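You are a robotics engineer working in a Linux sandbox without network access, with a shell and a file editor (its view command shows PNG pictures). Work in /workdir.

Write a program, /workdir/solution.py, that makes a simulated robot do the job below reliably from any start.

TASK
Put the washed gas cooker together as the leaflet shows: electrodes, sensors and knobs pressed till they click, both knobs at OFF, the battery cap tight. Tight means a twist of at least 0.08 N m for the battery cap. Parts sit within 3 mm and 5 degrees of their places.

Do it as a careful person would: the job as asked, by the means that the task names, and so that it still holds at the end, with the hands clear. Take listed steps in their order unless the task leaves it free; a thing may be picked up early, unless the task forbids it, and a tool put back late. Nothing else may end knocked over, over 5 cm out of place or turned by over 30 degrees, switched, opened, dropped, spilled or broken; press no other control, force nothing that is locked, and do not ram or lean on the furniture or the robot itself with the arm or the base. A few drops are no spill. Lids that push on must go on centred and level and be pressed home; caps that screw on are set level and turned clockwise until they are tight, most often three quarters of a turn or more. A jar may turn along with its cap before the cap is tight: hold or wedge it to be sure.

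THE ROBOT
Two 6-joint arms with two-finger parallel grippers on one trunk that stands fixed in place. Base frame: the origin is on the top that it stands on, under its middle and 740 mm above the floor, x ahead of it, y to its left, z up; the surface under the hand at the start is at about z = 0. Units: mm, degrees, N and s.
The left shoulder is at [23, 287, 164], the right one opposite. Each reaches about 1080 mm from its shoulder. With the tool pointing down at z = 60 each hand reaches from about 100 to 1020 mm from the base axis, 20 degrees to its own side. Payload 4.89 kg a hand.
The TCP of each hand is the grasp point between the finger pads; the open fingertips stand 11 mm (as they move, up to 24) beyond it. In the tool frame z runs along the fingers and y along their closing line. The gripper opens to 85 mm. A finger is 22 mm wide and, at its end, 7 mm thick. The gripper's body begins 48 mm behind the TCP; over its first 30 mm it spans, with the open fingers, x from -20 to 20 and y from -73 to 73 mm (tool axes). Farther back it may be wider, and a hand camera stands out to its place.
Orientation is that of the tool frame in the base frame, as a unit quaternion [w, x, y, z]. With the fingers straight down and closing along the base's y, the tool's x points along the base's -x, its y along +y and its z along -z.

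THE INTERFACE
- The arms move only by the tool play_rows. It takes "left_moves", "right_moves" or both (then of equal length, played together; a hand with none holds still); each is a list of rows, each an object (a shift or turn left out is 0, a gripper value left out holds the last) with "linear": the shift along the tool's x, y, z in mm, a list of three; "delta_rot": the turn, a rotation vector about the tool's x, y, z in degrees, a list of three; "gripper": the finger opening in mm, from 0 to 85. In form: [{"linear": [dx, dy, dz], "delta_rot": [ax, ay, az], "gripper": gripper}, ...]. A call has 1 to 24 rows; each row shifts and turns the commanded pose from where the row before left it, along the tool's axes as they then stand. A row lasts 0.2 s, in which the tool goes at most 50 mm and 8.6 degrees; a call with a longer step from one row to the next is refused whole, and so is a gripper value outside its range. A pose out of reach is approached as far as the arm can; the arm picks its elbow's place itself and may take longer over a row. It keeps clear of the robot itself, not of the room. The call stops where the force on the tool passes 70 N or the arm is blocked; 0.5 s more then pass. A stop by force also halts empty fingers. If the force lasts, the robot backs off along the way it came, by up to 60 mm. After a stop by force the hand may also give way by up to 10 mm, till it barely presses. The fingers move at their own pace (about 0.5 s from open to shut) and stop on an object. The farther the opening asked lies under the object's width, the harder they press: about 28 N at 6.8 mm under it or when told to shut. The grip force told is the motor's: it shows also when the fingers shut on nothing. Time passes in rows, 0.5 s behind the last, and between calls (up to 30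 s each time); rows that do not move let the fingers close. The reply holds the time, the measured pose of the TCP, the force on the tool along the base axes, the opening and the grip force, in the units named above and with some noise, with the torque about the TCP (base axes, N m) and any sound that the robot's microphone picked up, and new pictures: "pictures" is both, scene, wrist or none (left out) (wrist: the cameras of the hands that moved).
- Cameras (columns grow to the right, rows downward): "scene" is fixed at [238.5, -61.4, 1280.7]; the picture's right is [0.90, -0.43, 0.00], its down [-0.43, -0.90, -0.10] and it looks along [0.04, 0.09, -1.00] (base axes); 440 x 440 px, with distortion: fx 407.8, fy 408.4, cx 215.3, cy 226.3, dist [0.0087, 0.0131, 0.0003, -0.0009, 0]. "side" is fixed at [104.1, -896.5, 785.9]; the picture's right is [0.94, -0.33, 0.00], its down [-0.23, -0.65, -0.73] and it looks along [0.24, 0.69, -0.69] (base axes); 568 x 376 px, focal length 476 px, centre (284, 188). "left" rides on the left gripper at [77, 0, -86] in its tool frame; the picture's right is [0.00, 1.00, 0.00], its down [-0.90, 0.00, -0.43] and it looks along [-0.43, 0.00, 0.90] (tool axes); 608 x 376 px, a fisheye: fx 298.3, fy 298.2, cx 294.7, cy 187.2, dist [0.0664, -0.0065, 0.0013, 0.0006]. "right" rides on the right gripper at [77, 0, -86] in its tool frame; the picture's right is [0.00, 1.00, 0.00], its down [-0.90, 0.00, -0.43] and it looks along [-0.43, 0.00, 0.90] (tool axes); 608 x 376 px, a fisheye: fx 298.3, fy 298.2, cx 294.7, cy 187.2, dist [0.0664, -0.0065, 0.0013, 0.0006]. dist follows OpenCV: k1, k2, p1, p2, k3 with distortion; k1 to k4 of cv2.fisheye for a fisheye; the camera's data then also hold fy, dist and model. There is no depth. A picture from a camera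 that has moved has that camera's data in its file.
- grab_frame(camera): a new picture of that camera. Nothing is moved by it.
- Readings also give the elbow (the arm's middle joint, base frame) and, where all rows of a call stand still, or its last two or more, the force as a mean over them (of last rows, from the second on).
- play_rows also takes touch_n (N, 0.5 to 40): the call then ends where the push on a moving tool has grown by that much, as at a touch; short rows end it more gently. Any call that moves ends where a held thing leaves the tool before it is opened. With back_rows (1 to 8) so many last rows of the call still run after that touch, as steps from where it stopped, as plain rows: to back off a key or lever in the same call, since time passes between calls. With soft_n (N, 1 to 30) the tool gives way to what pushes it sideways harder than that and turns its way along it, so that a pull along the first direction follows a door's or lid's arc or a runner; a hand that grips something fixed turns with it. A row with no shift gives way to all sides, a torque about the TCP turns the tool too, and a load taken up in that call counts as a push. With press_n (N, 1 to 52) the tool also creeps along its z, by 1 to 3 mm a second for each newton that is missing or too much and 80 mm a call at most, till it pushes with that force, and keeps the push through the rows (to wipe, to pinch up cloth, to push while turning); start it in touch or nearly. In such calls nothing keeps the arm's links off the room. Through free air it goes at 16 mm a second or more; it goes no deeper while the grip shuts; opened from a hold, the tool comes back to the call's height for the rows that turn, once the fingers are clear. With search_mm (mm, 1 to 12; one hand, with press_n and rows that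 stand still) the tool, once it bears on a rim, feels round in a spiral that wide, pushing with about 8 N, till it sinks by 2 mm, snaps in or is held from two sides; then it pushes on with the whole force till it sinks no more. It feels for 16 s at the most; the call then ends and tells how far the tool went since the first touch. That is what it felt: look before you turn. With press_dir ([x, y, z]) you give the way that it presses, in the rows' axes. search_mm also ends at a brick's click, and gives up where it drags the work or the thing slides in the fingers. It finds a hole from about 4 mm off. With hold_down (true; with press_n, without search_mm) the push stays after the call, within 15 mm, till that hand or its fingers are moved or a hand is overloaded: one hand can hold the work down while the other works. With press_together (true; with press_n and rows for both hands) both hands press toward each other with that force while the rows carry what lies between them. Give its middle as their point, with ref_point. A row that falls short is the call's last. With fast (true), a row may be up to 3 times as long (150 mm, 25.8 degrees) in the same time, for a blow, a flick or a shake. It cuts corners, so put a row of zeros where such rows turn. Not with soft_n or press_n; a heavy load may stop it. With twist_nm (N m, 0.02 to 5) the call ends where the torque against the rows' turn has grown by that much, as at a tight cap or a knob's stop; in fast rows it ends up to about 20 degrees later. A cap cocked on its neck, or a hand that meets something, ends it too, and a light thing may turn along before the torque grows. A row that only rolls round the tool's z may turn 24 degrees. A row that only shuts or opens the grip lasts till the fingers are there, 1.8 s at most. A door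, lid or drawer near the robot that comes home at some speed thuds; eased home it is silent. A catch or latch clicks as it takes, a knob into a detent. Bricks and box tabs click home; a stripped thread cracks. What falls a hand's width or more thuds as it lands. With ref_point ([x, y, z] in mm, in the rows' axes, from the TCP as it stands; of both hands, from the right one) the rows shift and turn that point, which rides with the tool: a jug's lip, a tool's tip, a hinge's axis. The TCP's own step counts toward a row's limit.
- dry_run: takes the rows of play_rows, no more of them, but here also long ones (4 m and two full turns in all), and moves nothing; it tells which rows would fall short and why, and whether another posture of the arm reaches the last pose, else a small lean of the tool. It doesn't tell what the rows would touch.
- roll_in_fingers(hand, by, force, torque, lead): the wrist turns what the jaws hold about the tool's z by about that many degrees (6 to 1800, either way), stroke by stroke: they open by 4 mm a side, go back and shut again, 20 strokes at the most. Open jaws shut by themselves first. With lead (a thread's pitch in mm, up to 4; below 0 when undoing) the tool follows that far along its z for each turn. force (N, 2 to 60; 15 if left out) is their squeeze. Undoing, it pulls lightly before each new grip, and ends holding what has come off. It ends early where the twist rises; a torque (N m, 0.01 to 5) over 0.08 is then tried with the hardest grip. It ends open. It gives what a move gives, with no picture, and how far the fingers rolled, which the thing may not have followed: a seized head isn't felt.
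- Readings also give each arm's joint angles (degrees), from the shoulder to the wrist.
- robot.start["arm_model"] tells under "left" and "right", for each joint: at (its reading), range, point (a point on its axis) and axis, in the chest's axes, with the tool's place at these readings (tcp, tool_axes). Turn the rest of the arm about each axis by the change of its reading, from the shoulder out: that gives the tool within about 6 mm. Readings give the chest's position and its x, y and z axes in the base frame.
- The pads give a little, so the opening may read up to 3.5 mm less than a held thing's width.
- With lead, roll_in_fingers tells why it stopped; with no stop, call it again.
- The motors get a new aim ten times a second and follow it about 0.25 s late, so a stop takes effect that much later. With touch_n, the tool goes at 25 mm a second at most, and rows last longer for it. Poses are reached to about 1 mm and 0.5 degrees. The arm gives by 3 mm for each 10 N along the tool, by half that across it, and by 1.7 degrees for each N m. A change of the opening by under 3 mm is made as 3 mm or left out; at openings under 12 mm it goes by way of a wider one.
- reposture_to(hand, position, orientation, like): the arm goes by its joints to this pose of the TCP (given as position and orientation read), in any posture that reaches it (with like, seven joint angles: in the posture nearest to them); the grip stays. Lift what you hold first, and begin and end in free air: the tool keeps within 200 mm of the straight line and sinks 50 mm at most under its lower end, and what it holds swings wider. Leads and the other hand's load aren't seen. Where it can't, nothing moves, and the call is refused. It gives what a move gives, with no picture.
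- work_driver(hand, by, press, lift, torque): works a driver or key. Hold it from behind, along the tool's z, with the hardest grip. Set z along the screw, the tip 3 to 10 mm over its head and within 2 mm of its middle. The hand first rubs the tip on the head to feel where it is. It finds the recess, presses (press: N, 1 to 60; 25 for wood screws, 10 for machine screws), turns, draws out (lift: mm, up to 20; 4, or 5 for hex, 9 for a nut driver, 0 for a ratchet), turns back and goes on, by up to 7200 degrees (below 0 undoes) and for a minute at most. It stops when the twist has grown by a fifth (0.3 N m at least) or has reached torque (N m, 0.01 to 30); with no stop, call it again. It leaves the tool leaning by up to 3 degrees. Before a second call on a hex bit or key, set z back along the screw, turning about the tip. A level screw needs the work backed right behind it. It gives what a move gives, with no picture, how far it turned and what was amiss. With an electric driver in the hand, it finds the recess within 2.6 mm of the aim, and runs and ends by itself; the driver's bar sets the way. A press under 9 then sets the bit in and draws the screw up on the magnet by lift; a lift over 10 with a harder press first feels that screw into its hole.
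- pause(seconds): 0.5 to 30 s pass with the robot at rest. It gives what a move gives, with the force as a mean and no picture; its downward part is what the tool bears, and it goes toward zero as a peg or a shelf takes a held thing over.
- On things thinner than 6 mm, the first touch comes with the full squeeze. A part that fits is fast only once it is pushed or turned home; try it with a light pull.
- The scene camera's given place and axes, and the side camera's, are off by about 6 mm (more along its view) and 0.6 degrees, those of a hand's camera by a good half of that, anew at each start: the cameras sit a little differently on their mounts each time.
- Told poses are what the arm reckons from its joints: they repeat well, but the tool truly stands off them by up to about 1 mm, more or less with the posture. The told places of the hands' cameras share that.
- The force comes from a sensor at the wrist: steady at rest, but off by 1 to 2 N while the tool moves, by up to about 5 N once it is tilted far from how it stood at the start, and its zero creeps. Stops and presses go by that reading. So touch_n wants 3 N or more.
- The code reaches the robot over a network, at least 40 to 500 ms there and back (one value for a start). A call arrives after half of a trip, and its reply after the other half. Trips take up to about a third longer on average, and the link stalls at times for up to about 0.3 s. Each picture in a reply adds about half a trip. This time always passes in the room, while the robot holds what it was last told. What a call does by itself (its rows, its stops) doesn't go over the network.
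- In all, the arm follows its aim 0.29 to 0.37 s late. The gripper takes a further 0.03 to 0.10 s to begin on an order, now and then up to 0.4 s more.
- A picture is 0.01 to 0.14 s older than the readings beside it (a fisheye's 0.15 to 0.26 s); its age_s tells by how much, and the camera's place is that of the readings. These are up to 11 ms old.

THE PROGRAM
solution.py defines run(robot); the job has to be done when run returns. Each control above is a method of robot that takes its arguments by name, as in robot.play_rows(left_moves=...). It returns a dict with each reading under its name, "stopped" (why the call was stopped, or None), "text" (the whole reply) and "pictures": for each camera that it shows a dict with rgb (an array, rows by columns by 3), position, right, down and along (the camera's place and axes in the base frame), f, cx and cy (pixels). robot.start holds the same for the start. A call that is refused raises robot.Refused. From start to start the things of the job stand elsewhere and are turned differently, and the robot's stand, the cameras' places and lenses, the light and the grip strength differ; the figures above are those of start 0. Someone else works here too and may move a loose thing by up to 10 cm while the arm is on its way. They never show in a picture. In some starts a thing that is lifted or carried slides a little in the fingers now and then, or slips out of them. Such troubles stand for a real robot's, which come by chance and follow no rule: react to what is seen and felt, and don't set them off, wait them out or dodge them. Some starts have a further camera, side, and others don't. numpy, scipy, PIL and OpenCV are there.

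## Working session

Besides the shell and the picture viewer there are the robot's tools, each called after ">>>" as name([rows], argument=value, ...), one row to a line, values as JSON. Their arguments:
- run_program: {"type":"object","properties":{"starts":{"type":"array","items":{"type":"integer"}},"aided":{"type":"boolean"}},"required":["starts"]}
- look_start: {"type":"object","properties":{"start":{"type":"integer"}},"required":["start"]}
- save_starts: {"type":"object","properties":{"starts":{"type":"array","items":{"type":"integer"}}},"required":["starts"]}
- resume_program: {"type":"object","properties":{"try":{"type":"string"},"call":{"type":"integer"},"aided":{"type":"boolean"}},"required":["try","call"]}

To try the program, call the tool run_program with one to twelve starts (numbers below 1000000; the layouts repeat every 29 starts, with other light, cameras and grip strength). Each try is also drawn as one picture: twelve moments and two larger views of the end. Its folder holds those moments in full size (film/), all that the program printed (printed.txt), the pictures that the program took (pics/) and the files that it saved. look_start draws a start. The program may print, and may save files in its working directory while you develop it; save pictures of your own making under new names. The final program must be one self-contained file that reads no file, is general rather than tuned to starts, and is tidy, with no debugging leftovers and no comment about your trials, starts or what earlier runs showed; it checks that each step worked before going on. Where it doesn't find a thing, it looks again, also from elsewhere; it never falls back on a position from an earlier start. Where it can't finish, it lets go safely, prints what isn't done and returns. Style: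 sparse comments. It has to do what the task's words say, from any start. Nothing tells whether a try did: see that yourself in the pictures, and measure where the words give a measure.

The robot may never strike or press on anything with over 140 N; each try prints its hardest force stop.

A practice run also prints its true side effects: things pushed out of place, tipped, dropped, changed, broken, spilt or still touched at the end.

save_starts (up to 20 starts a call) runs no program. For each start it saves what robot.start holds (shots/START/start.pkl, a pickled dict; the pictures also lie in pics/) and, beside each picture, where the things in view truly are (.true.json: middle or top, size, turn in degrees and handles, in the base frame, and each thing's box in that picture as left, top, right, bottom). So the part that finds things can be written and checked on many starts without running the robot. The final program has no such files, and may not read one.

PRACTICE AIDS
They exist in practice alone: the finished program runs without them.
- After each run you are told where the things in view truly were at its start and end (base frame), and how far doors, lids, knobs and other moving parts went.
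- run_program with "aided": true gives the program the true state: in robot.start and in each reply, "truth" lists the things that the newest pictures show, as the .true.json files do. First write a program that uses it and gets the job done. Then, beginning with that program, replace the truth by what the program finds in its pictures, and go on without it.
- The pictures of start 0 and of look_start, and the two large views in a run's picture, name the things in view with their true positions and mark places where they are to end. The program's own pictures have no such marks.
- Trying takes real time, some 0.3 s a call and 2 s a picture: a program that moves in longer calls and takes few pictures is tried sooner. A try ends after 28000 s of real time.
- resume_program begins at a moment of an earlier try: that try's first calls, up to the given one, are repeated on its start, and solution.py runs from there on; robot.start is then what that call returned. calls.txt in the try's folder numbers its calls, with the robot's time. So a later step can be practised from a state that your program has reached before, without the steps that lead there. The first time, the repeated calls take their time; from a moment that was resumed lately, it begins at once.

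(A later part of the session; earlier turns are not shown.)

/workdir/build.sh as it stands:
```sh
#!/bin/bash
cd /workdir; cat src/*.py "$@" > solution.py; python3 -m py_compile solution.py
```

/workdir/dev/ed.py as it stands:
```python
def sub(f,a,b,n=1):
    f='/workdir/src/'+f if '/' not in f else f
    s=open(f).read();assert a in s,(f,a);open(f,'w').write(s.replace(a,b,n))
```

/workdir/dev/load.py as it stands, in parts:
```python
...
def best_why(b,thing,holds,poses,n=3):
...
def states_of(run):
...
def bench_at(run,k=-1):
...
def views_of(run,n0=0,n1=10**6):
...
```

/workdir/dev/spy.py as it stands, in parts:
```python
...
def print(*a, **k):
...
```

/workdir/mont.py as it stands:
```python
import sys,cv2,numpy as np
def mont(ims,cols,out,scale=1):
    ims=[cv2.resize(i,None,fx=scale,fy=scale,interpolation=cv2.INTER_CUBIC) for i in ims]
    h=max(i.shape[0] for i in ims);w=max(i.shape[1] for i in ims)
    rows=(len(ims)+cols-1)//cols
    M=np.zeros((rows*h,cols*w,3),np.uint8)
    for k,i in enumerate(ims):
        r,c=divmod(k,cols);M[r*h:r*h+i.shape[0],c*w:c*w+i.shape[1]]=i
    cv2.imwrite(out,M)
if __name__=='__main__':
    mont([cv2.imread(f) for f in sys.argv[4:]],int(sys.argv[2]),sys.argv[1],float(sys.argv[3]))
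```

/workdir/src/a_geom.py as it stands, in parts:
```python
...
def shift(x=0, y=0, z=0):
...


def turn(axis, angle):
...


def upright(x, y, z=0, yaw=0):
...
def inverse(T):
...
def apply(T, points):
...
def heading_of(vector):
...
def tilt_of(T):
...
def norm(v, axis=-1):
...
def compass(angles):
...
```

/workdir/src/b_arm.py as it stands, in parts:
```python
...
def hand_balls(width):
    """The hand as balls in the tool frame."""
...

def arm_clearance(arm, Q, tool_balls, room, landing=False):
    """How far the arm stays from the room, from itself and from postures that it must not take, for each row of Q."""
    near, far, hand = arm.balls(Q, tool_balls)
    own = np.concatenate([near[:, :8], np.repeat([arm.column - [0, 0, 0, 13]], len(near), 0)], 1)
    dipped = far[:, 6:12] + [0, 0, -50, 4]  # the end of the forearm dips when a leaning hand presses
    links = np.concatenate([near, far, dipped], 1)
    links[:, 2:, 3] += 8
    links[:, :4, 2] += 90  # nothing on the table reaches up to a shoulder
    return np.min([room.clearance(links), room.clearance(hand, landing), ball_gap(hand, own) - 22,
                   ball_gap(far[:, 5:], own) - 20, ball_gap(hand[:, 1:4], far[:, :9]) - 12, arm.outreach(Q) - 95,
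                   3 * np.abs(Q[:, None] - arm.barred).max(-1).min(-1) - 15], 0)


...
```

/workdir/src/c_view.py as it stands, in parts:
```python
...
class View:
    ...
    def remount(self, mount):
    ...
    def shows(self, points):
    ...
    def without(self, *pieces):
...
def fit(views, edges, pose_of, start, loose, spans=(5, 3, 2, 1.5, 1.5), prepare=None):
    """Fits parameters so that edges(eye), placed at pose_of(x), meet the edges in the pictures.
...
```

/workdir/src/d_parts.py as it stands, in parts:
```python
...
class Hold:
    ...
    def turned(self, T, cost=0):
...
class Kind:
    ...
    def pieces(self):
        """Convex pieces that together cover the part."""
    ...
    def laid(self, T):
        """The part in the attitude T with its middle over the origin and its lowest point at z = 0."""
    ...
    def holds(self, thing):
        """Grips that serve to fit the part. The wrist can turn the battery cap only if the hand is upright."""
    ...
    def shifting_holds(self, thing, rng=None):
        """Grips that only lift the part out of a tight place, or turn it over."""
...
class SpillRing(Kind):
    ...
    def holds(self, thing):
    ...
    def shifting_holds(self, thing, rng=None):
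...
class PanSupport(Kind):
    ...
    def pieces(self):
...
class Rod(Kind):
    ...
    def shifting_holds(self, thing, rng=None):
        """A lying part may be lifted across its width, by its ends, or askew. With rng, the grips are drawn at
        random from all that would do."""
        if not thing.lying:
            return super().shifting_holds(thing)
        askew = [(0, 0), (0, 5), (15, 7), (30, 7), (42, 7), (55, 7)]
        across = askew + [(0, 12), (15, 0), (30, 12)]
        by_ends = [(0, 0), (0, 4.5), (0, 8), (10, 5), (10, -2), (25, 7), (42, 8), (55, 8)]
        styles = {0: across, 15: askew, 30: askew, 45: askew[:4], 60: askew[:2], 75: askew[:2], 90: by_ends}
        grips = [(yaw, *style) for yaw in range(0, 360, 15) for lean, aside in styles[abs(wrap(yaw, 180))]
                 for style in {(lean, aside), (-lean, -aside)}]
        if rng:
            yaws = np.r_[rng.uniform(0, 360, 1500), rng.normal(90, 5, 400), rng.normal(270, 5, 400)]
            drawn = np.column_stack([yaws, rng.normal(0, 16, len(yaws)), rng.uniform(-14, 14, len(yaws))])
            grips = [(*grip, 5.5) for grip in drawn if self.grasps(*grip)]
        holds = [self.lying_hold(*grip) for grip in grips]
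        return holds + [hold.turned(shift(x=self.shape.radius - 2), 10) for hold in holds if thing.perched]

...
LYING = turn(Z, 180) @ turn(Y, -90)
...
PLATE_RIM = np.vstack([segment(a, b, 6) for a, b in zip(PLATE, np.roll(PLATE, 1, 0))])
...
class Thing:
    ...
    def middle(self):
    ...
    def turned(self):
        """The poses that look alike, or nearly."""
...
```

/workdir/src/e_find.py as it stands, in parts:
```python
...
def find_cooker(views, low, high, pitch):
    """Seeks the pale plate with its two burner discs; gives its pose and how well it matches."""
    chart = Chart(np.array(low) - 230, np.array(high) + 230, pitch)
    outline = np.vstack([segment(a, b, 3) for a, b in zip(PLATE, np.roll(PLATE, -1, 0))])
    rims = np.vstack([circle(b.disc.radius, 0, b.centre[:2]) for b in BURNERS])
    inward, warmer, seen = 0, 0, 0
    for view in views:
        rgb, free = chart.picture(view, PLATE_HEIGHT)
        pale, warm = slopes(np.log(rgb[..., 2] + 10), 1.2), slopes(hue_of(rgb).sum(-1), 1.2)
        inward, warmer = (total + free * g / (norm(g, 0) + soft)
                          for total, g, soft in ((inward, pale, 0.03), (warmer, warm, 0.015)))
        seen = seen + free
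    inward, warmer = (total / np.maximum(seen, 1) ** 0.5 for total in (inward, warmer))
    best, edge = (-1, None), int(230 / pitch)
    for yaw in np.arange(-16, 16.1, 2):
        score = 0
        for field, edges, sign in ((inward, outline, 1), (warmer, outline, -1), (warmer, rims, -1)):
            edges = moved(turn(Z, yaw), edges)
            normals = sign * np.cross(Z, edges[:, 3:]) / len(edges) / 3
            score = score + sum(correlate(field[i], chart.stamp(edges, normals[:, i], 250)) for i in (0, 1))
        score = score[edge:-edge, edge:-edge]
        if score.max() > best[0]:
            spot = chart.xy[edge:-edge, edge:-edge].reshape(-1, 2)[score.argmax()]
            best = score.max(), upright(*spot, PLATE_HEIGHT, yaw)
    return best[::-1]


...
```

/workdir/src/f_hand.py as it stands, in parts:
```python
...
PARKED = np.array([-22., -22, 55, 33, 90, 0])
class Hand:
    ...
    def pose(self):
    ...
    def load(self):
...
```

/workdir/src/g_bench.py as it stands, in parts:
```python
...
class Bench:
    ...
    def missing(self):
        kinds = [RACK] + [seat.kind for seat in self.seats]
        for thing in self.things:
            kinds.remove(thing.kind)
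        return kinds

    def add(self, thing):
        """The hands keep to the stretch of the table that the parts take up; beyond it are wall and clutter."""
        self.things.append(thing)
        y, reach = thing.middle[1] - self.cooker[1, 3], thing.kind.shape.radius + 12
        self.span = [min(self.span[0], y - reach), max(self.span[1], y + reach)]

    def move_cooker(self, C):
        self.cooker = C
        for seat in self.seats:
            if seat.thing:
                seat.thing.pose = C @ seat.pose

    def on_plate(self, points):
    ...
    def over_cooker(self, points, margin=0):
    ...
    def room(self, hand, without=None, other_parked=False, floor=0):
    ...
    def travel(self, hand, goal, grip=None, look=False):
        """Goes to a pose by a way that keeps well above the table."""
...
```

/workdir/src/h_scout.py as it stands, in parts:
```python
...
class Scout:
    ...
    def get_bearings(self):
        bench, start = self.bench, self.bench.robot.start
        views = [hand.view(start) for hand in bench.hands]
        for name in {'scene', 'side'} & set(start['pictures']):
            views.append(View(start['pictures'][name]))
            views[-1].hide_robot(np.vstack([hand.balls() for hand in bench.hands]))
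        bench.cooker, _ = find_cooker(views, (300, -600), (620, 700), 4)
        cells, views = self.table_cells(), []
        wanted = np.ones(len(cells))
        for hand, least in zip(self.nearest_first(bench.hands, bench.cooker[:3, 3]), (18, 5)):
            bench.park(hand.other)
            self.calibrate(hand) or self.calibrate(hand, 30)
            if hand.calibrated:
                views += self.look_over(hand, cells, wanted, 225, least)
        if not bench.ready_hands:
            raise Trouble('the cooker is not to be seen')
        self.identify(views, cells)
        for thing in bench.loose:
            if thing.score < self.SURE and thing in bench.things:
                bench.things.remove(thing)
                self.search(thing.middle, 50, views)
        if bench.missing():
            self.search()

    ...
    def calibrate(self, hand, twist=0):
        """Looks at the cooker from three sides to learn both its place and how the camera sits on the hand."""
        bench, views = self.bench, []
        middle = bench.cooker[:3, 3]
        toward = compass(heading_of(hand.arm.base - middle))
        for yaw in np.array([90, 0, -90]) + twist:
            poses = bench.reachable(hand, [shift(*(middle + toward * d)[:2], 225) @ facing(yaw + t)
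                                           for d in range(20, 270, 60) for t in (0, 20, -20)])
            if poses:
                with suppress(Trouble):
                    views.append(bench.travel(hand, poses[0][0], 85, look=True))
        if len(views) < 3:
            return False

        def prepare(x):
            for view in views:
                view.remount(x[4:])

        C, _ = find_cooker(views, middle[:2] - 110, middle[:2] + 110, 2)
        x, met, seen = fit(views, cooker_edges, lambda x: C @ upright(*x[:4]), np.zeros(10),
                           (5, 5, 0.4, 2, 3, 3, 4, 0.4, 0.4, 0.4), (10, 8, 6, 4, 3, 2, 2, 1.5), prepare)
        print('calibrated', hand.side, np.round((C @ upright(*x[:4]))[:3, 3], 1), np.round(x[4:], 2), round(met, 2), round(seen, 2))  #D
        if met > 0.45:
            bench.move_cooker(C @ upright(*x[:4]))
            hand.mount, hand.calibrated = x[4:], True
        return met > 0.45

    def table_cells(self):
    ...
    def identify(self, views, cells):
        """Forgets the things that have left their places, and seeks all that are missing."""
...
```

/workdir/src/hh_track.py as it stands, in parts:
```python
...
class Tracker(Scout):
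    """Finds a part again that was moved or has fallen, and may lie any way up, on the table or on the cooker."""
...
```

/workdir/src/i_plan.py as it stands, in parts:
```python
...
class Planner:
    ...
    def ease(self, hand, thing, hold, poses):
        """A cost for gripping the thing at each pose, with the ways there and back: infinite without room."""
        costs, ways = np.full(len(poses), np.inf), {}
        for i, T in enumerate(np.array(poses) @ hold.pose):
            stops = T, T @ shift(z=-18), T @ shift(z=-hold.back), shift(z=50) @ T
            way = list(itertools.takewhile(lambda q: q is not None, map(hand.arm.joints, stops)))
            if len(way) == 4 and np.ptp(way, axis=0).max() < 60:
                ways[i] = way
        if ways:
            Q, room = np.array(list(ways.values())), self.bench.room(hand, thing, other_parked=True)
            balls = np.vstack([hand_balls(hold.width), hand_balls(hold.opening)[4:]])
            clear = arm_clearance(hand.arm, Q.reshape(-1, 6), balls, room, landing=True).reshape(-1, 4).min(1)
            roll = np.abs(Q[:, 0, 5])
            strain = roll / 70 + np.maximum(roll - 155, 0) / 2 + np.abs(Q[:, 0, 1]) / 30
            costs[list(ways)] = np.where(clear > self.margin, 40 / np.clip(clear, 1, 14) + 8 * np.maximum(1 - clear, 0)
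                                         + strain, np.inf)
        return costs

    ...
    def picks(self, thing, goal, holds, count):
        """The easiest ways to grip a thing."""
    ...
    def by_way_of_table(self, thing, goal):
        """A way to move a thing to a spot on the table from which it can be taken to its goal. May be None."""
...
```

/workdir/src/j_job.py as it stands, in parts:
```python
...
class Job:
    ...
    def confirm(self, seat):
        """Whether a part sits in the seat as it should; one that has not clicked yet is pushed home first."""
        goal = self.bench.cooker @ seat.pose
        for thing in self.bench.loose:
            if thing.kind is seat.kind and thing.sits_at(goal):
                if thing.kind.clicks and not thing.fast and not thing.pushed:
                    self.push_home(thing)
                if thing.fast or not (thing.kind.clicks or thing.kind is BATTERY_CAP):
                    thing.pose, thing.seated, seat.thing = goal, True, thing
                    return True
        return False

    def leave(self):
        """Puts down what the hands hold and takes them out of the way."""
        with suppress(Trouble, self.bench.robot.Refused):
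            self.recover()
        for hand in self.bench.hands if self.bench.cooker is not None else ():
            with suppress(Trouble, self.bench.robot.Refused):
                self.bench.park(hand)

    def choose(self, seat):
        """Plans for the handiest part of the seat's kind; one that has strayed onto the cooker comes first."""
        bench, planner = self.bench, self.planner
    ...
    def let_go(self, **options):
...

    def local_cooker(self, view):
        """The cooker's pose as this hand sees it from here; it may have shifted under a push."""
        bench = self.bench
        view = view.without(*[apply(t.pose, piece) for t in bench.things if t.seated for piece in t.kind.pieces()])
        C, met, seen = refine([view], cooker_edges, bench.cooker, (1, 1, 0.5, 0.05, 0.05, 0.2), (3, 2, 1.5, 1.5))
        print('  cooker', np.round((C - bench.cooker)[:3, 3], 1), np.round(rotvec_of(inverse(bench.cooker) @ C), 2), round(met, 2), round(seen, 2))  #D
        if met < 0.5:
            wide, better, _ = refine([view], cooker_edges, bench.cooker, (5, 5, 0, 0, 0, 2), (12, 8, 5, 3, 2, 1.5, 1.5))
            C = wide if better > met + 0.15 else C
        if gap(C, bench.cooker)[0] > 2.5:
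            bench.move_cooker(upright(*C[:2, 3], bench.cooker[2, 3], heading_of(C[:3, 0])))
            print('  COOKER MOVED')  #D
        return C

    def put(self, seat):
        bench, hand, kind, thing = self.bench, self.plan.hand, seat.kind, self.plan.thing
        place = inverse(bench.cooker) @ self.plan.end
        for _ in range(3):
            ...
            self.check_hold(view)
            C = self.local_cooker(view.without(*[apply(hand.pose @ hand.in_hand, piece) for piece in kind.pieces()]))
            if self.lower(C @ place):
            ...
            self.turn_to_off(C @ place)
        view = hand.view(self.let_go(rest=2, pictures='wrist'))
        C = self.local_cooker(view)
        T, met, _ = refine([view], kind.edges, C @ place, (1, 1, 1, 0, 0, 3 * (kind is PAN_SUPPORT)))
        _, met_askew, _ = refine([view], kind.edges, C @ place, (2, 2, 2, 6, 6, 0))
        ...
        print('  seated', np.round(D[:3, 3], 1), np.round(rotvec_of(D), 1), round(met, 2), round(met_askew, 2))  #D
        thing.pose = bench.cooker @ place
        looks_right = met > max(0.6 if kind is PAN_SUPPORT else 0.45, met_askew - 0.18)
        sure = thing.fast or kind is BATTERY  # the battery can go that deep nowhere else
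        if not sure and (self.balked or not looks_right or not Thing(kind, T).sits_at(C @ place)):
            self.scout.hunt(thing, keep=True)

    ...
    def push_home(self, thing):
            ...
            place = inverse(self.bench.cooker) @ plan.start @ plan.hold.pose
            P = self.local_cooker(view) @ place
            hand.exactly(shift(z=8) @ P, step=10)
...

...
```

```bash
cd /workdir && python3 - <<'E'
import sys; sys.path.insert(0,'dev')
from ed import sub
sub('g_bench.py','''        self.cooker = C
        for seat in self.seats:
            if seat.thing:
                seat.thing.pose = C @ seat.pose
''','''        for thing in self.things:
            if self.over_cooker(thing.middle):
                thing.pose = C @ inverse(self.cooker) @ thing.pose
        self.cooker = C

    def uncovered(self, view, hand, C):
        """The view without what the hand holds and what is fitted to the cooker, if that stands at C."""
        parts = [(seat.kind, C @ seat.pose) for seat in self.seats if seat.thing]
        parts += [(hand.held.kind, view.tool @ hand.in_hand)] if hand.held else []
        return view.without(*[apply(T, piece) for kind, T in parts for piece in kind.pieces()])
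''')
sub('h_scout.py','''        """Looks at the cooker from three sides to learn both its place and how the camera sits on the hand."""''','''        """Looks at the cooker from three sides to learn its place and, the first time, how the hand's camera sits."""''')
sub('h_scout.py','''views.append(bench.travel(hand, poses[0][0], 85, look=True))''','''views.append(bench.travel(hand, poses[0][0], look=True))''')
sub('h_scout.py','''            return False

        def prepare(x):
            for view in views:
                view.remount(x[4:])

        C, _ = find_cooker(views, middle[:2] - 110, middle[:2] + 110, 2)
        x, met, seen = fit(views, cooker_edges, lambda x: C @ upright(*x[:4]), np.zeros(10),
                           (5, 5, 0.4, 2, 3, 3, 4, 0.4, 0.4, 0.4), (10, 8, 6, 4, 3, 2, 2, 1.5), prepare)
''','''            return False
        C = find_cooker(views, middle[:2] - 110, middle[:2] + 110, 2)
        views = [bench.uncovered(view, hand, C) for view in views]

        def prepare(x):
            for view in views:
                view.remount(x[4:])

        loose = np.r_[5, 5, 0.4, 2, np.array([3, 3, 4, 0.4, 0.4, 0.4]) * (0.01 if hand.calibrated else 1)]
        x, met, seen = fit(views, cooker_edges, lambda x: C @ upright(*x[:4]), np.r_[np.zeros(4), hand.mount], loose,
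                           (10, 8, 6, 4, 3, 2, 2, 1.5), prepare)
''')
sub('h_scout.py','bench.cooker, _ = find_cooker(','bench.cooker = find_cooker(')
sub('e_find.py','''its two burner discs; gives its pose and how well it matches."""''','''its two burner discs; gives its pose."""''')
sub('e_find.py','    return best[::-1]\n','    return best[1]\n')
sub('j_job.py','''    def local_cooker(self, view):
        """The cooker's pose as this hand sees it from here; it may have shifted under a push."""
        bench = self.bench
        view = view.without(*[apply(t.pose, piece) for t in bench.things if t.seated for piece in t.kind.pieces()])
''','''    def local_cooker(self, hand, view):
        """The cooker's pose as this hand sees it from here; it may have shifted under a push."""
        bench = self.bench
        view = bench.uncovered(view, hand, bench.cooker)
''')
sub('j_job.py','''            C = wide if better > met + 0.15 else C
''','''            C, met = (wide, better) if better > met + 0.15 else (C, met)
        if met < 0.3:
            stance = inverse(bench.cooker) @ hand.aim
            self.scout.calibrate(hand)
            bench.travel(hand, bench.cooker @ stance)
            return bench.cooker
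''')
sub('j_job.py','''C = self.local_cooker(view.without(*[apply(hand.pose @ hand.in_hand, piece) for piece in kind.pieces()]))''','''C = self.local_cooker(hand, view)''')
sub('j_job.py','''        view = hand.view(self.let_go(rest=2, pictures='wrist'))
        C = self.local_cooker(view)
''','''        thing.pose = bench.cooker @ place
        view = hand.view(self.let_go(rest=2, pictures='wrist'))
        C = self.local_cooker(hand, view)
''')
sub('j_job.py','''  #D
        thing.pose = bench.cooker @ place
        looks_right''','''  #D
        looks_right''')
sub('j_job.py','P = self.local_cooker(view) @ place','P = self.local_cooker(hand, view) @ place')
E
cat > dev/t55.py <<'E'
import sys; sys.path.insert(0,'/workdir/dev')
from load import *
np.set_printoptions(suppress=True,linewidth=200,precision=1)
run='023_start67';b,_=bench_at(run,-3);V=views_of(run,455,486);C0=b.cooker
W=[v for v in V if v.shows(apply(C0,PLATE_RIM[:,:3])).mean()>.35]
print([(v.n,round(v.shows(apply(C0,PLATE_RIM[:,:3])).mean(),2)) for v in W], C0[:3,3],heading_of(C0[:3,0]))
for k in range(0,len(W)-2,2):
    vs=W[k:k+3];C=find_cooker(vs,C0[:2,3]-110,C0[:2,3]+110,2)
    vs=[b.uncovered(v,b.hands[0],C) for v in vs]
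    x,met,seen=fit(vs,cooker_edges,lambda x:C@upright(*x),np.zeros(4),(5,5,.4,2),(10,8,6,4,3,2,2,1.5))
    print(C[:3,3],(C@upright(*x)@shift(7.7))[:3,3],heading_of((C@upright(*x))[:3,0]),met,seen)
# the sensor by the mast
run='023_start65'
S=states_of(run);print([(s[0],s[2]) for s in S])
k=[i for i,s in enumerate(S) if s[2]==1][0];b,seat=bench_at(run,k)
t=min([t for t in b.things if t.kind is SENSOR and not t.seated],key=lambda t:norm(t.middle-[129,6,4]));b.things.remove(t)
sc=Tracker(b);cells=sc.table_cells();cells=cells[norm(cells[:,:2]-t.middle[:2])<150]
for n0,n1 in ((57,62),(57,67),(57,110)):
    print(n0,n1);things=list(b.things);sc.identify(views_of(run,n0,n1),cells);new=[x for x in b.things if x not in things];b.things=things
if new:
    b.add(new[0]);P=Planner(b);goal=b.cooker@seat.pose
    for m in (.8,.1,-.6):
        P.margin=m;p=P.by_way_of_table(new[0],goal);print(m,p and (p.hand.side,p.cost,p.hold.width,p.hold.back,(p.start@p.hold.pose)[:3].round(2)))
        if p:break
E
python3 dev/t55.py
```

```text
[(458, np.float64(0.44)), (459, np.float64(0.45)), (460, np.float64(0.41)), (467, np.float64(0.38)), (478, np.float64(0.46))] [436.8 500.1  61.5] -0.03768794536842065
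[440.8 546.1  61.5] [446.9 541.2  61.3] -2.882496591408807 0.2937080138942949 0.15507726269315672
[436.8 514.1  61.5] [444.9 515.1  61.5] -3.1803893193705624 0.6991747820818865 0.10095344924284913
[(30, 0), (42, 0), (56, 1), (76, 1), (192, 1), (285, 1), (296, 1)]
57 62
  missing ['flame sensor'] 6
57 67
  found flame sensor [31. 40.  4.] 137 0.59
  missing [] 10
57 110
  found flame sensor [31. 41.  4.] 138 0.65
  missing [] 46
0.8 None
0.1 None
-0.6 None
```

```bash
cd /workdir && cat > dev/t56.py <<'E'
import sys; sys.path.insert(0,'/workdir/dev')
from load import *
np.set_printoptions(suppress=True,linewidth=200,precision=1)
run='023_start65'
S=states_of(run)
k=[i for i,s in enumerate(S) if s[2]==1][0];b,seat=bench_at(run,k)
t=min([t for t in b.things if t.kind is SENSOR and not t.seated],key=lambda t:norm(t.middle-[129,6,4]))
P=Planner(b)
for ang in (53,20,0,-40,85):
    t.pose=upright(*(compass(ang)*51.8)[:2],0,ang+85)@SENSOR.laid(LYING)
    print('ang',ang,t.middle)
    best_why(b,t,SENSOR.shifting_holds(t),[t.pose],2)
    for m in (.8,-.6,-1.5):
        P.margin=m;p=P.picks(t,None,SENSOR.shifting_holds(t),1) or P.picks(t,None,SENSOR.shifting_holds(t,b.rng),1);print(m,[(x.hand.side,round(x.cost),x.hold.width,x.hold.back) for x in p])
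        if p:break
E
python3 dev/t56.py
```

```text
ang 53 [31.2 41.4  4.4]
   left -12.5 cost 10.0 q=[ 56.   1. 154. 161.  66. -75.] hand -12.5 ball [  0.  50. -62.  24.] at [87.5 29.2 82.3] links 30 own 155 33 101
   left -18.5 cost 11.0 q=[102.  41. 152. 228. 135.  45.] hand -18.5 ball [  0. -24. -24.  20.] at [-11.9  48.   37.1] links 40 own 181 53 54
   right -13.9 cost 13.9 q=[ 69.  30. 102.  92.  76.  16.] hand -1.1 ball [ 11. -21.  11.   0.] at [41.6 21.6 24.2] links -14 own 282 219 96
   right -13.9 cost 13.9 q=[  69.   30.  102.   92.   76. -164.] hand 1.8 ball [-11.  28.  11.   0.] at [46.8 16.9 24.2] links -14 own 314 219 101
0.8 []
-0.6 []
-1.5 []
ang 20 [48.7 17.7  4.4]
   left -7.5 cost 16.5 q=[ 41.  16. 137. 115.  47.  41.] hand 0.7 ball [  0. -21.  22.   0.] at [48.6 -4.1 10.2] links 54 own 173 130 129
   left -10.3 cost 13.9 q=[  47.   10.  139.  127.   54. -126.] hand -4.8 ball [ -44.    0. -100.   26.] at [ 89.3  28.6 128.8] links 34 own 177 116 134
   right -7.5 cost 16.5 q=[ 54.  28. 113.  93.  59.  25.] hand 0.7 ball [  0. -21.  22.   0.] at [48.6 -4.1 10.2] links 54 own 260 202 114
   right -10.3 cost 13.9 q=[ 57.  21. 119. 106.  63.  34.] hand -1.1 ball [ 11. -21.  11.   0.] at [46.7 -4.6 24.2] links 34 own 262 190 116
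0.8 []
-0.6 []
-1.5 []
ang 0 [51.8  0.   4.4]
   left -7.5 cost 16.5 q=[ 49.  23. 122.  99.  55.  29.] hand 0.7 ball [  0. -21.  22.   0.] at [ 44.3 -20.4  10.2] links 55 own 232 183 119
   left -10.3 cost 13.9 q=[  53.   17.  126.  112.   60. -141.] hand -3.5 ball [ -44.    0. -100.   26.] at [ 93.6  -3.7 128.8] links 35 own 229 169 124
   right -7.5 cost 16.5 q=[ 46.  21. 128. 106.  50.  35.] hand 0.7 ball [  0. -21.  22.   0.] at [ 44.3 -20.4  10.2] links 55 own 211 165 124
   right -10.3 cost 13.9 q=[ 50.  15. 131. 119.  57.  47.] hand -1.1 ball [ 11. -21.  11.   0.] at [ 42.3 -20.2  24.2] links 35 own 212 154 127
0.8 []
-0.6 []
-1.5 []
ang -40 [ 39.7 -33.3   4.4]
   left -10.3 cost 13.9 q=[  67.   29.  105.   93.   76. -163.] hand 1.8 ball [-11.  28.  11.   0.] at [ 14.4 -47.6  24.2] links 4 own 308 217 102
   left -10.3 cost 13.9 q=[ 67.  29. 105.  93.  76.  17.] hand -1.1 ball [ 11. -21.  11.   0.] at [ 19.4 -42.7  24.2] links 4 own 277 217 97
   right -16.3 cost 10.0 q=[ 55.   2. 152. 159.  65. -79.] hand -16.3 ball [  0. -22. -70.  26.] at [ 77.8 -40.3  89.5] links 24 own 163 46 103
   right -17.3 cost 12.5 q=[ 57.  27. 113.  88.  68.  16.] hand -15.7 ball [ 0. 20. 11.  6.] at [ 36.5 -11.8  17.2] links 32 own 232 201 103
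0.8 []
-0.6 []
-1.5 []
ang 85 [ 4.5 51.6  4.4]
   left -17.3 cost 12.5 q=[111.  28. 145. 178. 145.  83.] hand -16.2 ball [ -6. -19.  24.   0.] at [ 1.7 31.7 14.2] links 43 own 191 91 27
   left -17.3 cost 12.5 q=[111.  28. 145. 178. 145. -97.] hand -15.7 ball [ 0. 20. 11.  6.] at [-11.3  36.7  17.2] links 43 own 191 91 29
   right -19.6 cost 12.5 q=[ 57.  27. 117. 103.  50.  37.] hand -19.6 ball [  0. -20.  11.   6.] at [10.3 32.9 17.2] links 23 own 277 194 125
   right -19.6 cost 12.5 q=[  57.   27.  117.  103.   50. -143.] hand -19.6 ball [ 0. 20. 11.  6.] at [10.3 32.9 17.2] links 23 own 277 194 129
0.8 []
-0.6 []
-1.5 []
```

```bash
cd /workdir && python3 - <<'E'
import sys; sys.path.insert(0,'dev')
from ed import sub
sub('b_arm.py','def arm_clearance(arm, Q, tool_balls, room, landing=False):','def arm_clearance(arm, Q, tool_balls, room, landing=False, dip=0):')
sub('b_arm.py','''    dipped = far[:, 6:12] + [0, 0, -50, 4]  # the end of the forearm dips when a leaning hand presses
    links = np.concatenate([near, far, dipped], 1)
''','''    links = np.concatenate([near, far, far[:, 6:12] + [0, 0, -dip, 4]], 1)
''')
sub('i_plan.py','''            clear = arm_clearance(hand.arm, Q.reshape(-1, 6), balls, room, landing=True).reshape(-1, 4).min(1)
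''','''            dip = 50 * (thing.kind.clicks and tilt_of(poses[0]) < 20)  # the forearm sinks when a leaning hand presses
            clear = arm_clearance(hand.arm, Q.reshape(-1, 6), balls, room, True, dip).reshape(-1, 4).min(1)
''')
sub('d_parts.py','(25, 7), (42, 8), (55, 8)]\n        styles','(25, 7), (42, 8), (55, 8), (64, 8.5), (70, 8.5)]\n        styles')
E
python3 dev/t56.py
```

```text
ang 53 [31.2 41.4  4.4]
   left -12.5 cost 10.0 q=[ 56.   1. 154. 161.  66. -75.] hand -12.5 ball [  0.  50. -62.  24.] at [87.5 29.2 82.3] links 30 own 155 33 101
   left -18.5 cost 11.0 q=[102.  41. 152. 228. 135.  45.] hand -18.5 ball [  0. -24. -24.  20.] at [-11.9  48.   37.1] links 40 own 181 53 54
   right -13.9 cost 13.9 q=[ 69.  30. 102.  92.  76.  16.] hand -1.1 ball [ 11. -21.  11.   0.] at [41.6 21.6 24.2] links -14 own 282 219 96
   right -13.9 cost 13.9 q=[  69.   30.  102.   92.   76. -164.] hand 1.8 ball [-11.  28.  11.   0.] at [46.8 16.9 24.2] links -14 own 314 219 101
0.8 []
-0.6 []
-1.5 []
ang 20 [48.7 17.7  4.4]
   left -6.6 cost 18.6 q=[ 39.  21. 134. 105.  44.  31.] hand -3.2 ball [ -44.    0. -100.   26.] at [167.3  49.5  24.8] links 22 own 173 144 125
   left -7.5 cost 16.5 q=[ 41.  16. 137. 115.  47.  41.] hand 0.7 ball [  0. -21.  22.   0.] at [48.6 -4.1 10.2] links 54 own 173 130 129
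   right -6.6 cost 18.6 q=[ 53.  33. 109.  84.  57.  19.] hand -3.2 ball [ -44.    0. -100.   26.] at [167.3  49.5  24.8] links 22 own 256 210 113
   right -7.5 cost 16.5 q=[ 54.  28. 113.  93.  59.  25.] hand 0.7 ball [  0. -21.  22.   0.] at [48.6 -4.1 10.2] links 54 own 260 202 114
0.8 []
-0.6 []
-1.5 []
ang 0 [51.8  0.   4.4]
   left -6.6 cost 18.6 q=[ 47.  29. 118.  90.  53.  22.] hand -1.2 ball [ -44.    0. -100.   26.] at [174.1 -10.7  24.8] links 20 own 235 192 117
   left -7.5 cost 16.5 q=[ 49.  23. 122.  99.  55.  29.] hand 0.7 ball [  0. -21.  22.   0.] at [ 44.3 -20.4  10.2] links 55 own 232 183 119
   right -6.6 cost 18.6 q=[ 44.  26. 125.  97.  47.  27.] hand -1.2 ball [ -44.    0. -100.   26.] at [174.1 -10.7  24.8] links 20 own 213 174 122
   right -7.5 cost 16.5 q=[ 46.  21. 128. 106.  50.  35.] hand 0.7 ball [  0. -21.  22.   0.] at [ 44.3 -20.4  10.2] links 55 own 211 165 124
0.8 []
-0.6 []
-1.5 []
ang -40 [ 39.7 -33.3   4.4]
   left -10.3 cost 13.9 q=[  67.   29.  105.   93.   76. -163.] hand 1.8 ball [-11.  28.  11.   0.] at [ 14.4 -47.6  24.2] links 4 own 308 217 102
   left -10.3 cost 13.9 q=[ 67.  29. 105.  93.  76.  17.] hand -1.1 ball [ 11. -21.  11.   0.] at [ 19.4 -42.7  24.2] links 4 own 277 217 97
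   right -16.3 cost 10.0 q=[ 55.   2. 152. 159.  65. -79.] hand -16.3 ball [  0. -22. -70.  26.] at [ 77.8 -40.3  89.5] links 24 own 163 46 103
   right -17.3 cost 12.5 q=[ 57.  27. 113.  88.  68.  16.] hand -15.7 ball [ 0. 20. 11.  6.] at [ 36.5 -11.8  17.2] links 32 own 232 201 103
0.8 []
-0.6 []
-1.5 []
ang 85 [ 4.5 51.6  4.4]
   left -17.3 cost 12.5 q=[111.  28. 145. 178. 145.  83.] hand -16.2 ball [ -6. -19.  24.   0.] at [ 1.7 31.7 14.2] links 43 own 191 91 27
   left -17.3 cost 12.5 q=[111.  28. 145. 178. 145. -97.] hand -15.7 ball [ 0. 20. 11.  6.] at [-11.3  36.7  17.2] links 43 own 191 91 29
   right -19.6 cost 12.5 q=[ 57.  27. 117. 103.  50.  37.] hand -19.6 ball [  0. -20.  11.   6.] at [10.3 32.9 17.2] links 23 own 277 194 125
   right -19.6 cost 12.5 q=[  57.   27.  117.  103.   50. -143.] hand -19.6 ball [ 0. 20. 11.  6.] at [10.3 32.9 17.2] links 23 own 277 194 129
0.8 []
-0.6 []
-1.5 []
```

```bash
cd /workdir && python3 - <<'E'
import sys; sys.path.insert(0,'dev')
from ed import sub
sub('d_parts.py','(25, 7), (42, 8), (55, 8), (64, 8.5), (70, 8.5)]\n        styles','(25, 7), (42, 8), (55, 8)]\n        styles')
E
cat > dev/t57.py <<'E'
import sys,time,builtins; sys.path.insert(0,'/workdir/dev')
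from load import *
import load
np.set_printoptions(suppress=True,linewidth=200,precision=1)
runs={}
for d in sorted(glob.glob('/workdir/runs/0*_start*')):
    r=os.path.basename(d)
    if int(r[:3])>=17 and os.path.exists(d+'/states.pkl') and len(states_of(r))>=20: runs[int(r.split('start')[1])%29]=r
P0=builtins.print
for lay,run in sorted(runs.items()):
    out=[];S=states_of(run);t0=time.time()
    for i in (0,1,2,3,14,15,16,17,18,19):
        ks=[k for k,s in enumerate(S) if s[2]==i]
        if not ks: continue
        b,seat=bench_at(run,ks[0]);job=Job.__new__(Job);job.bench=b;job.planner=Planner(b)
        class SC:
            def seek_again(s,*a,**k): pass
            def search_everywhere(s,*a): pass
        job.scout=SC();load.print=lambda *a,**k:None
        try: p=job.choose(seat);out.append(f"{'D' if p.direct else 'S'}{p.hand.side[0]}{p.cost:.0f}")
        except Trouble as e: out.append('NONE')
    pk_=[arm_clearance(h.arm,PARKED[None],hand_balls(85),b.room(h,None,True,40))[0].round() for h in b.hands]
    P0(lay,run,' '.join(out),np.array(pk_),round(time.time()-t0),flush=True)
E
timeout 570 python3 dev/t57.py
```

```text
0 023_start58 Sr46 Sr48 Sl33 Sl42 Dl16 Dr15 Dl12 Dl27 Dl28 Dr17 [59. 59.] 27
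1 023_start59 Dl16 Sl35 Sl36 Sl39 Dr15 Dl17 Dl12 Dl28 Dr28 Dr18 [59. 59.] 9
2 022_start31 Dl15 Sl42 Dl22 Dl35 Dl15 Dr17 Dl15 Dl13 Dl34 Dl18 [59. 59.] 5
3 023_start61 Dl15 Dr25 Dl18 Sr41 Dr15 Dl16 Dl12 Dl13 Dr12 Dr17 [59. 59.] 4
4 023_start62 Dr16 Dr38 Dl15 Dr33 Dl21 Dr21 Dr12 Dl28 Dl28 Dr18 [59. 59.] 4
5 023_start63 Dl15 Sl35 Sl33 Sl40 Dr15 Dl27 Dl12 Dl13 Dr17 Dl18 [59. 59.] 8
6 023_start64 Dl32 Sr34 Dl14 Sr39 Dr14 Dr15 Dr11 Dl13 Dr31 Sr36 [26. 59.] 6
7 018_start7 Sl41 Sr52 Dr29 Sl40 [59. 59.] 28
8 023_start66 Dl29 Sl33 Dl19 Sl36 Dl14 Dr15 Dl11 Dl30 Dl32 Dr17 [59. 59.] 6
9 023_start67 Dl15 Sl50 Sl37 Sl40 Dl14 Dl24 Dl17 Dl27 Dl27 Sl44 [59. 59.] 8
10 023_start68 Sr41 Sr38 Dl15 Sr36 Dr15 Dr14 Dr11 Dr13 Dr36 Sr37 [23. 59.] 11
11 018_start11 Dl17 Sl32 Sl36 Sl47 [59. 59.] 9
12 018_start12 Sl42 Dr12 Dr23 Sr54 [59. 59.] 9
13 023_start71 Dl16 Sr38 Sl39 Sl18 Dr17 Dl24 Dl15 Dl12 Dl12 Dl17 [59. 59.] 37
14 018_start14 Dl29 Sr36 Dl15 NONE [59. 59.] 36
15 018_start15 Dl17 Sr73 Dl25 Dr30 [25. 59.] 8
16 018_start16 Dr29 Sr44 Sl35 Sl49 [59. 59.] 13
17 021_start17 Dl15 Dl23 Sl39 Sl43 Dl15 Dl18 Dl13 Dl12 Dl33 Dl17 [59. 59.] 10
18 021_start18 Sl36 Sl42 Sl34 Sl46 Dl16 Dr15 Dl12 Dl13 Dl32 Dl17 [59. 59.] 26
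19 021_start19 Dl39 Sr43 Sl44 Sl51 Dl16 Dl17 Dr12 [59. 59.] 29
20 021_start20 Dl19 Dl19 Sl34 Sl38 Dl15 Dl18 Dl12 Dl12 Dl32 Dl17 [59. 59.] 8
21 021_start21 Sr40 Sl47 Dl15 Sl42 Dl14 Dl22 Dl11 Dr13 Dl28 Dl17 [59. 59.] 12
22 021_start22 Sr42 Sr47 Dl22 Sr46 Dr16 Dr16 Dr11 Dl13 Dr34 Sr37 [23. 59.] 18
23 021_start23 Sl51 Sr63 Dl20 Sl38 Dl14 Dr21 Dr12 Dl13 Dr28 Dr17 [59. 59.] 20
24 021_start24 Dr28 Sr40 Sl35 Sl46 Dl15 Dr16 Dl11 Dl12 Dr31 Dr19 [59. 59.] 13
25 021_start25 Dl18 Dr22 Dl16 Dl23 Dr16 Dl24 Dr12 Dl13 Dr28 Dr17 [59. 59.] 3
26 021_start26 Dl23 Sr39 Sl34 Sl48 Dr17 Dl24 Dl11 Dl12 Dl28 Dr18 [59. 59.] 16
27 021_start27 Dl16 Dr17 Sl37 Sl43 Dl15 Dl22 Dl12 Dl12 Dl30 Dl18 [59. 59.] 8
28 021_start28 Sr35 NONE Dl16 Dr17 Dl18 Dr22 Dr12 Dl13 Dr31 Sr36 [45. 59.] 7
```

```bash
cd /workdir && python3 dev/story.py 018_start14 021_start28 | cut -c1-330; cat > dev/t58.py <<'E'
import sys,time,builtins; sys.path.insert(0,'/workdir/dev')
from load import *
np.set_printoptions(suppress=True,linewidth=200,precision=1)
for run,i in (('018_start14',3),('021_start28',1)):
    S=states_of(run);ks=[k for k,s in enumerate(S) if s[2]==i];b,seat=bench_at(run,ks[0])
    ts=[t for t in b.loose if t.kind is seat.kind];print(run,[(t.middle,tilt_of(t.pose),t.score) for t in ts])
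    P=Planner(b)
    for t in ts:
        best_why(b,t,t.kind.shifting_holds(t),t.turned()[:1],1)
        print([round(p.cost) for p in P.picks(t,None,t.kind.shifting_holds(t),3)])
    t=Thing(seat.kind,upright(250,b.cooker[1,3],0,0)@seat.kind.laid(LYING));goal=b.cooker@seat.pose
    for h in b.hands: print(h.side,[P.ease(h,t,replace(hold,back=55).carrying,np.array([goal@turn(Z,a) for a in t.kind.turns])).min().round() for hold in t.kind.holds(t)])
E
python3 dev/t58.py
```

```text
##### 018_start14
0 senso #32: Dr look0.4 INJ | ex(429,90,66 t90 0.59) Sr INJ | ex(331,39,116 t9 0.28) ex(415,-52,66 t90 0.85) Sr sd | Dr ok
2 elect #113: Dl INJ | ex(496,112,95 t11 0.32) ex(622,6,28 t65 0.46) Sl sd | Dl look0.38 ok
3 elect #158: ex(639,8,24 t5 0.34) <room> | ex(666,-119,21 t0 0.47) ex(588,-147,18 t105 0.19) COMB ex(636,45,25 t90 0.51) ex(723,165,14 t75 0.48) <room> | ex(845,198,19 t142 0.53) ex COMB ex(534,408,36 t0 0.29) ex(638,175,30 t10 0.52) ex(639,174,24 t0 0.53) <room> | ex(640,174,24 t0 0.51) <room> | ex(638,137,16 t0 0.52) <room> |
4 ring #301: Dr INJ | ex(429,300,7 t0 0.55) Dr ok
5 ring #327: Dr INJ | ex(381,-270,7 t0 0.68) Dr pr-5.1 ok
7 head #367: Dl look0.12 srch | Dl INJ | ex(300,341,10 t0 0.75) Dl ok
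##### 021_start28
0 senso #33: Sl look0.15 ex(236,-139,24 t152 0.25) COMB(236,-136,24 t21 0.3) COMB(239,-139,25 t0 0.25) COMB COMB(61,-16,11 t141 0.21) COMB(350,136,24 t121 0.28) COMB(346,-377,15 t76 0.16) COMB(299,-268,29 t70 0.27) ex(329,38,69 t130 0.24) COMB(330,33,71 t63 0.18) COMB(494,12,77 t102 0.21) ex(319,-169,72 t60 0.27) COMB(316,-170,6
1 senso #140: srch <it had to be sought> | Dl ok
5 ring #217: Dl srch <it is not in the hand> | Dl ok
018_start14 [(array([622. ,   6.1,  27.7]), np.float64(64.73625124648957), np.float64(0.45900476683230995))]
   left -6.8 cost 19.0 q=[ 33.  46.  69.  99. 110.  39.] hand -5.7 ball [ -44.    0. -100.   26.] at [661.1 -43.6 137.6] links 28 own 382 252 78
   right -6.8 cost 19.0 q=[ 17.  34.  98. 138.  66.  15.] hand -5.7 ball [ -44.    0. -100.   26.] at [661.1 -43.6 137.6] links 28 own 387 223 105
[]
left [np.float64(18.0), np.float64(9.0), np.float64(11.0), np.float64(10.0), np.float64(inf)]
right [np.float64(18.0), np.float64(7.0), np.float64(11.0), np.float64(10.0), np.float64(15.0)]
021_start28 []
left [np.float64(18.0), np.float64(inf), np.float64(12.0), np.float64(11.0), np.float64(inf)]
right [np.float64(17.0), np.float64(4.0), np.float64(11.0), np.float64(10.0), np.float64(4.0)]
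```

```bash
cd /workdir && ./build.sh dev/spy.py && df -h /workdir | tail -1
```

```text
/dev/vda        252G   12G   70G  15% /
```

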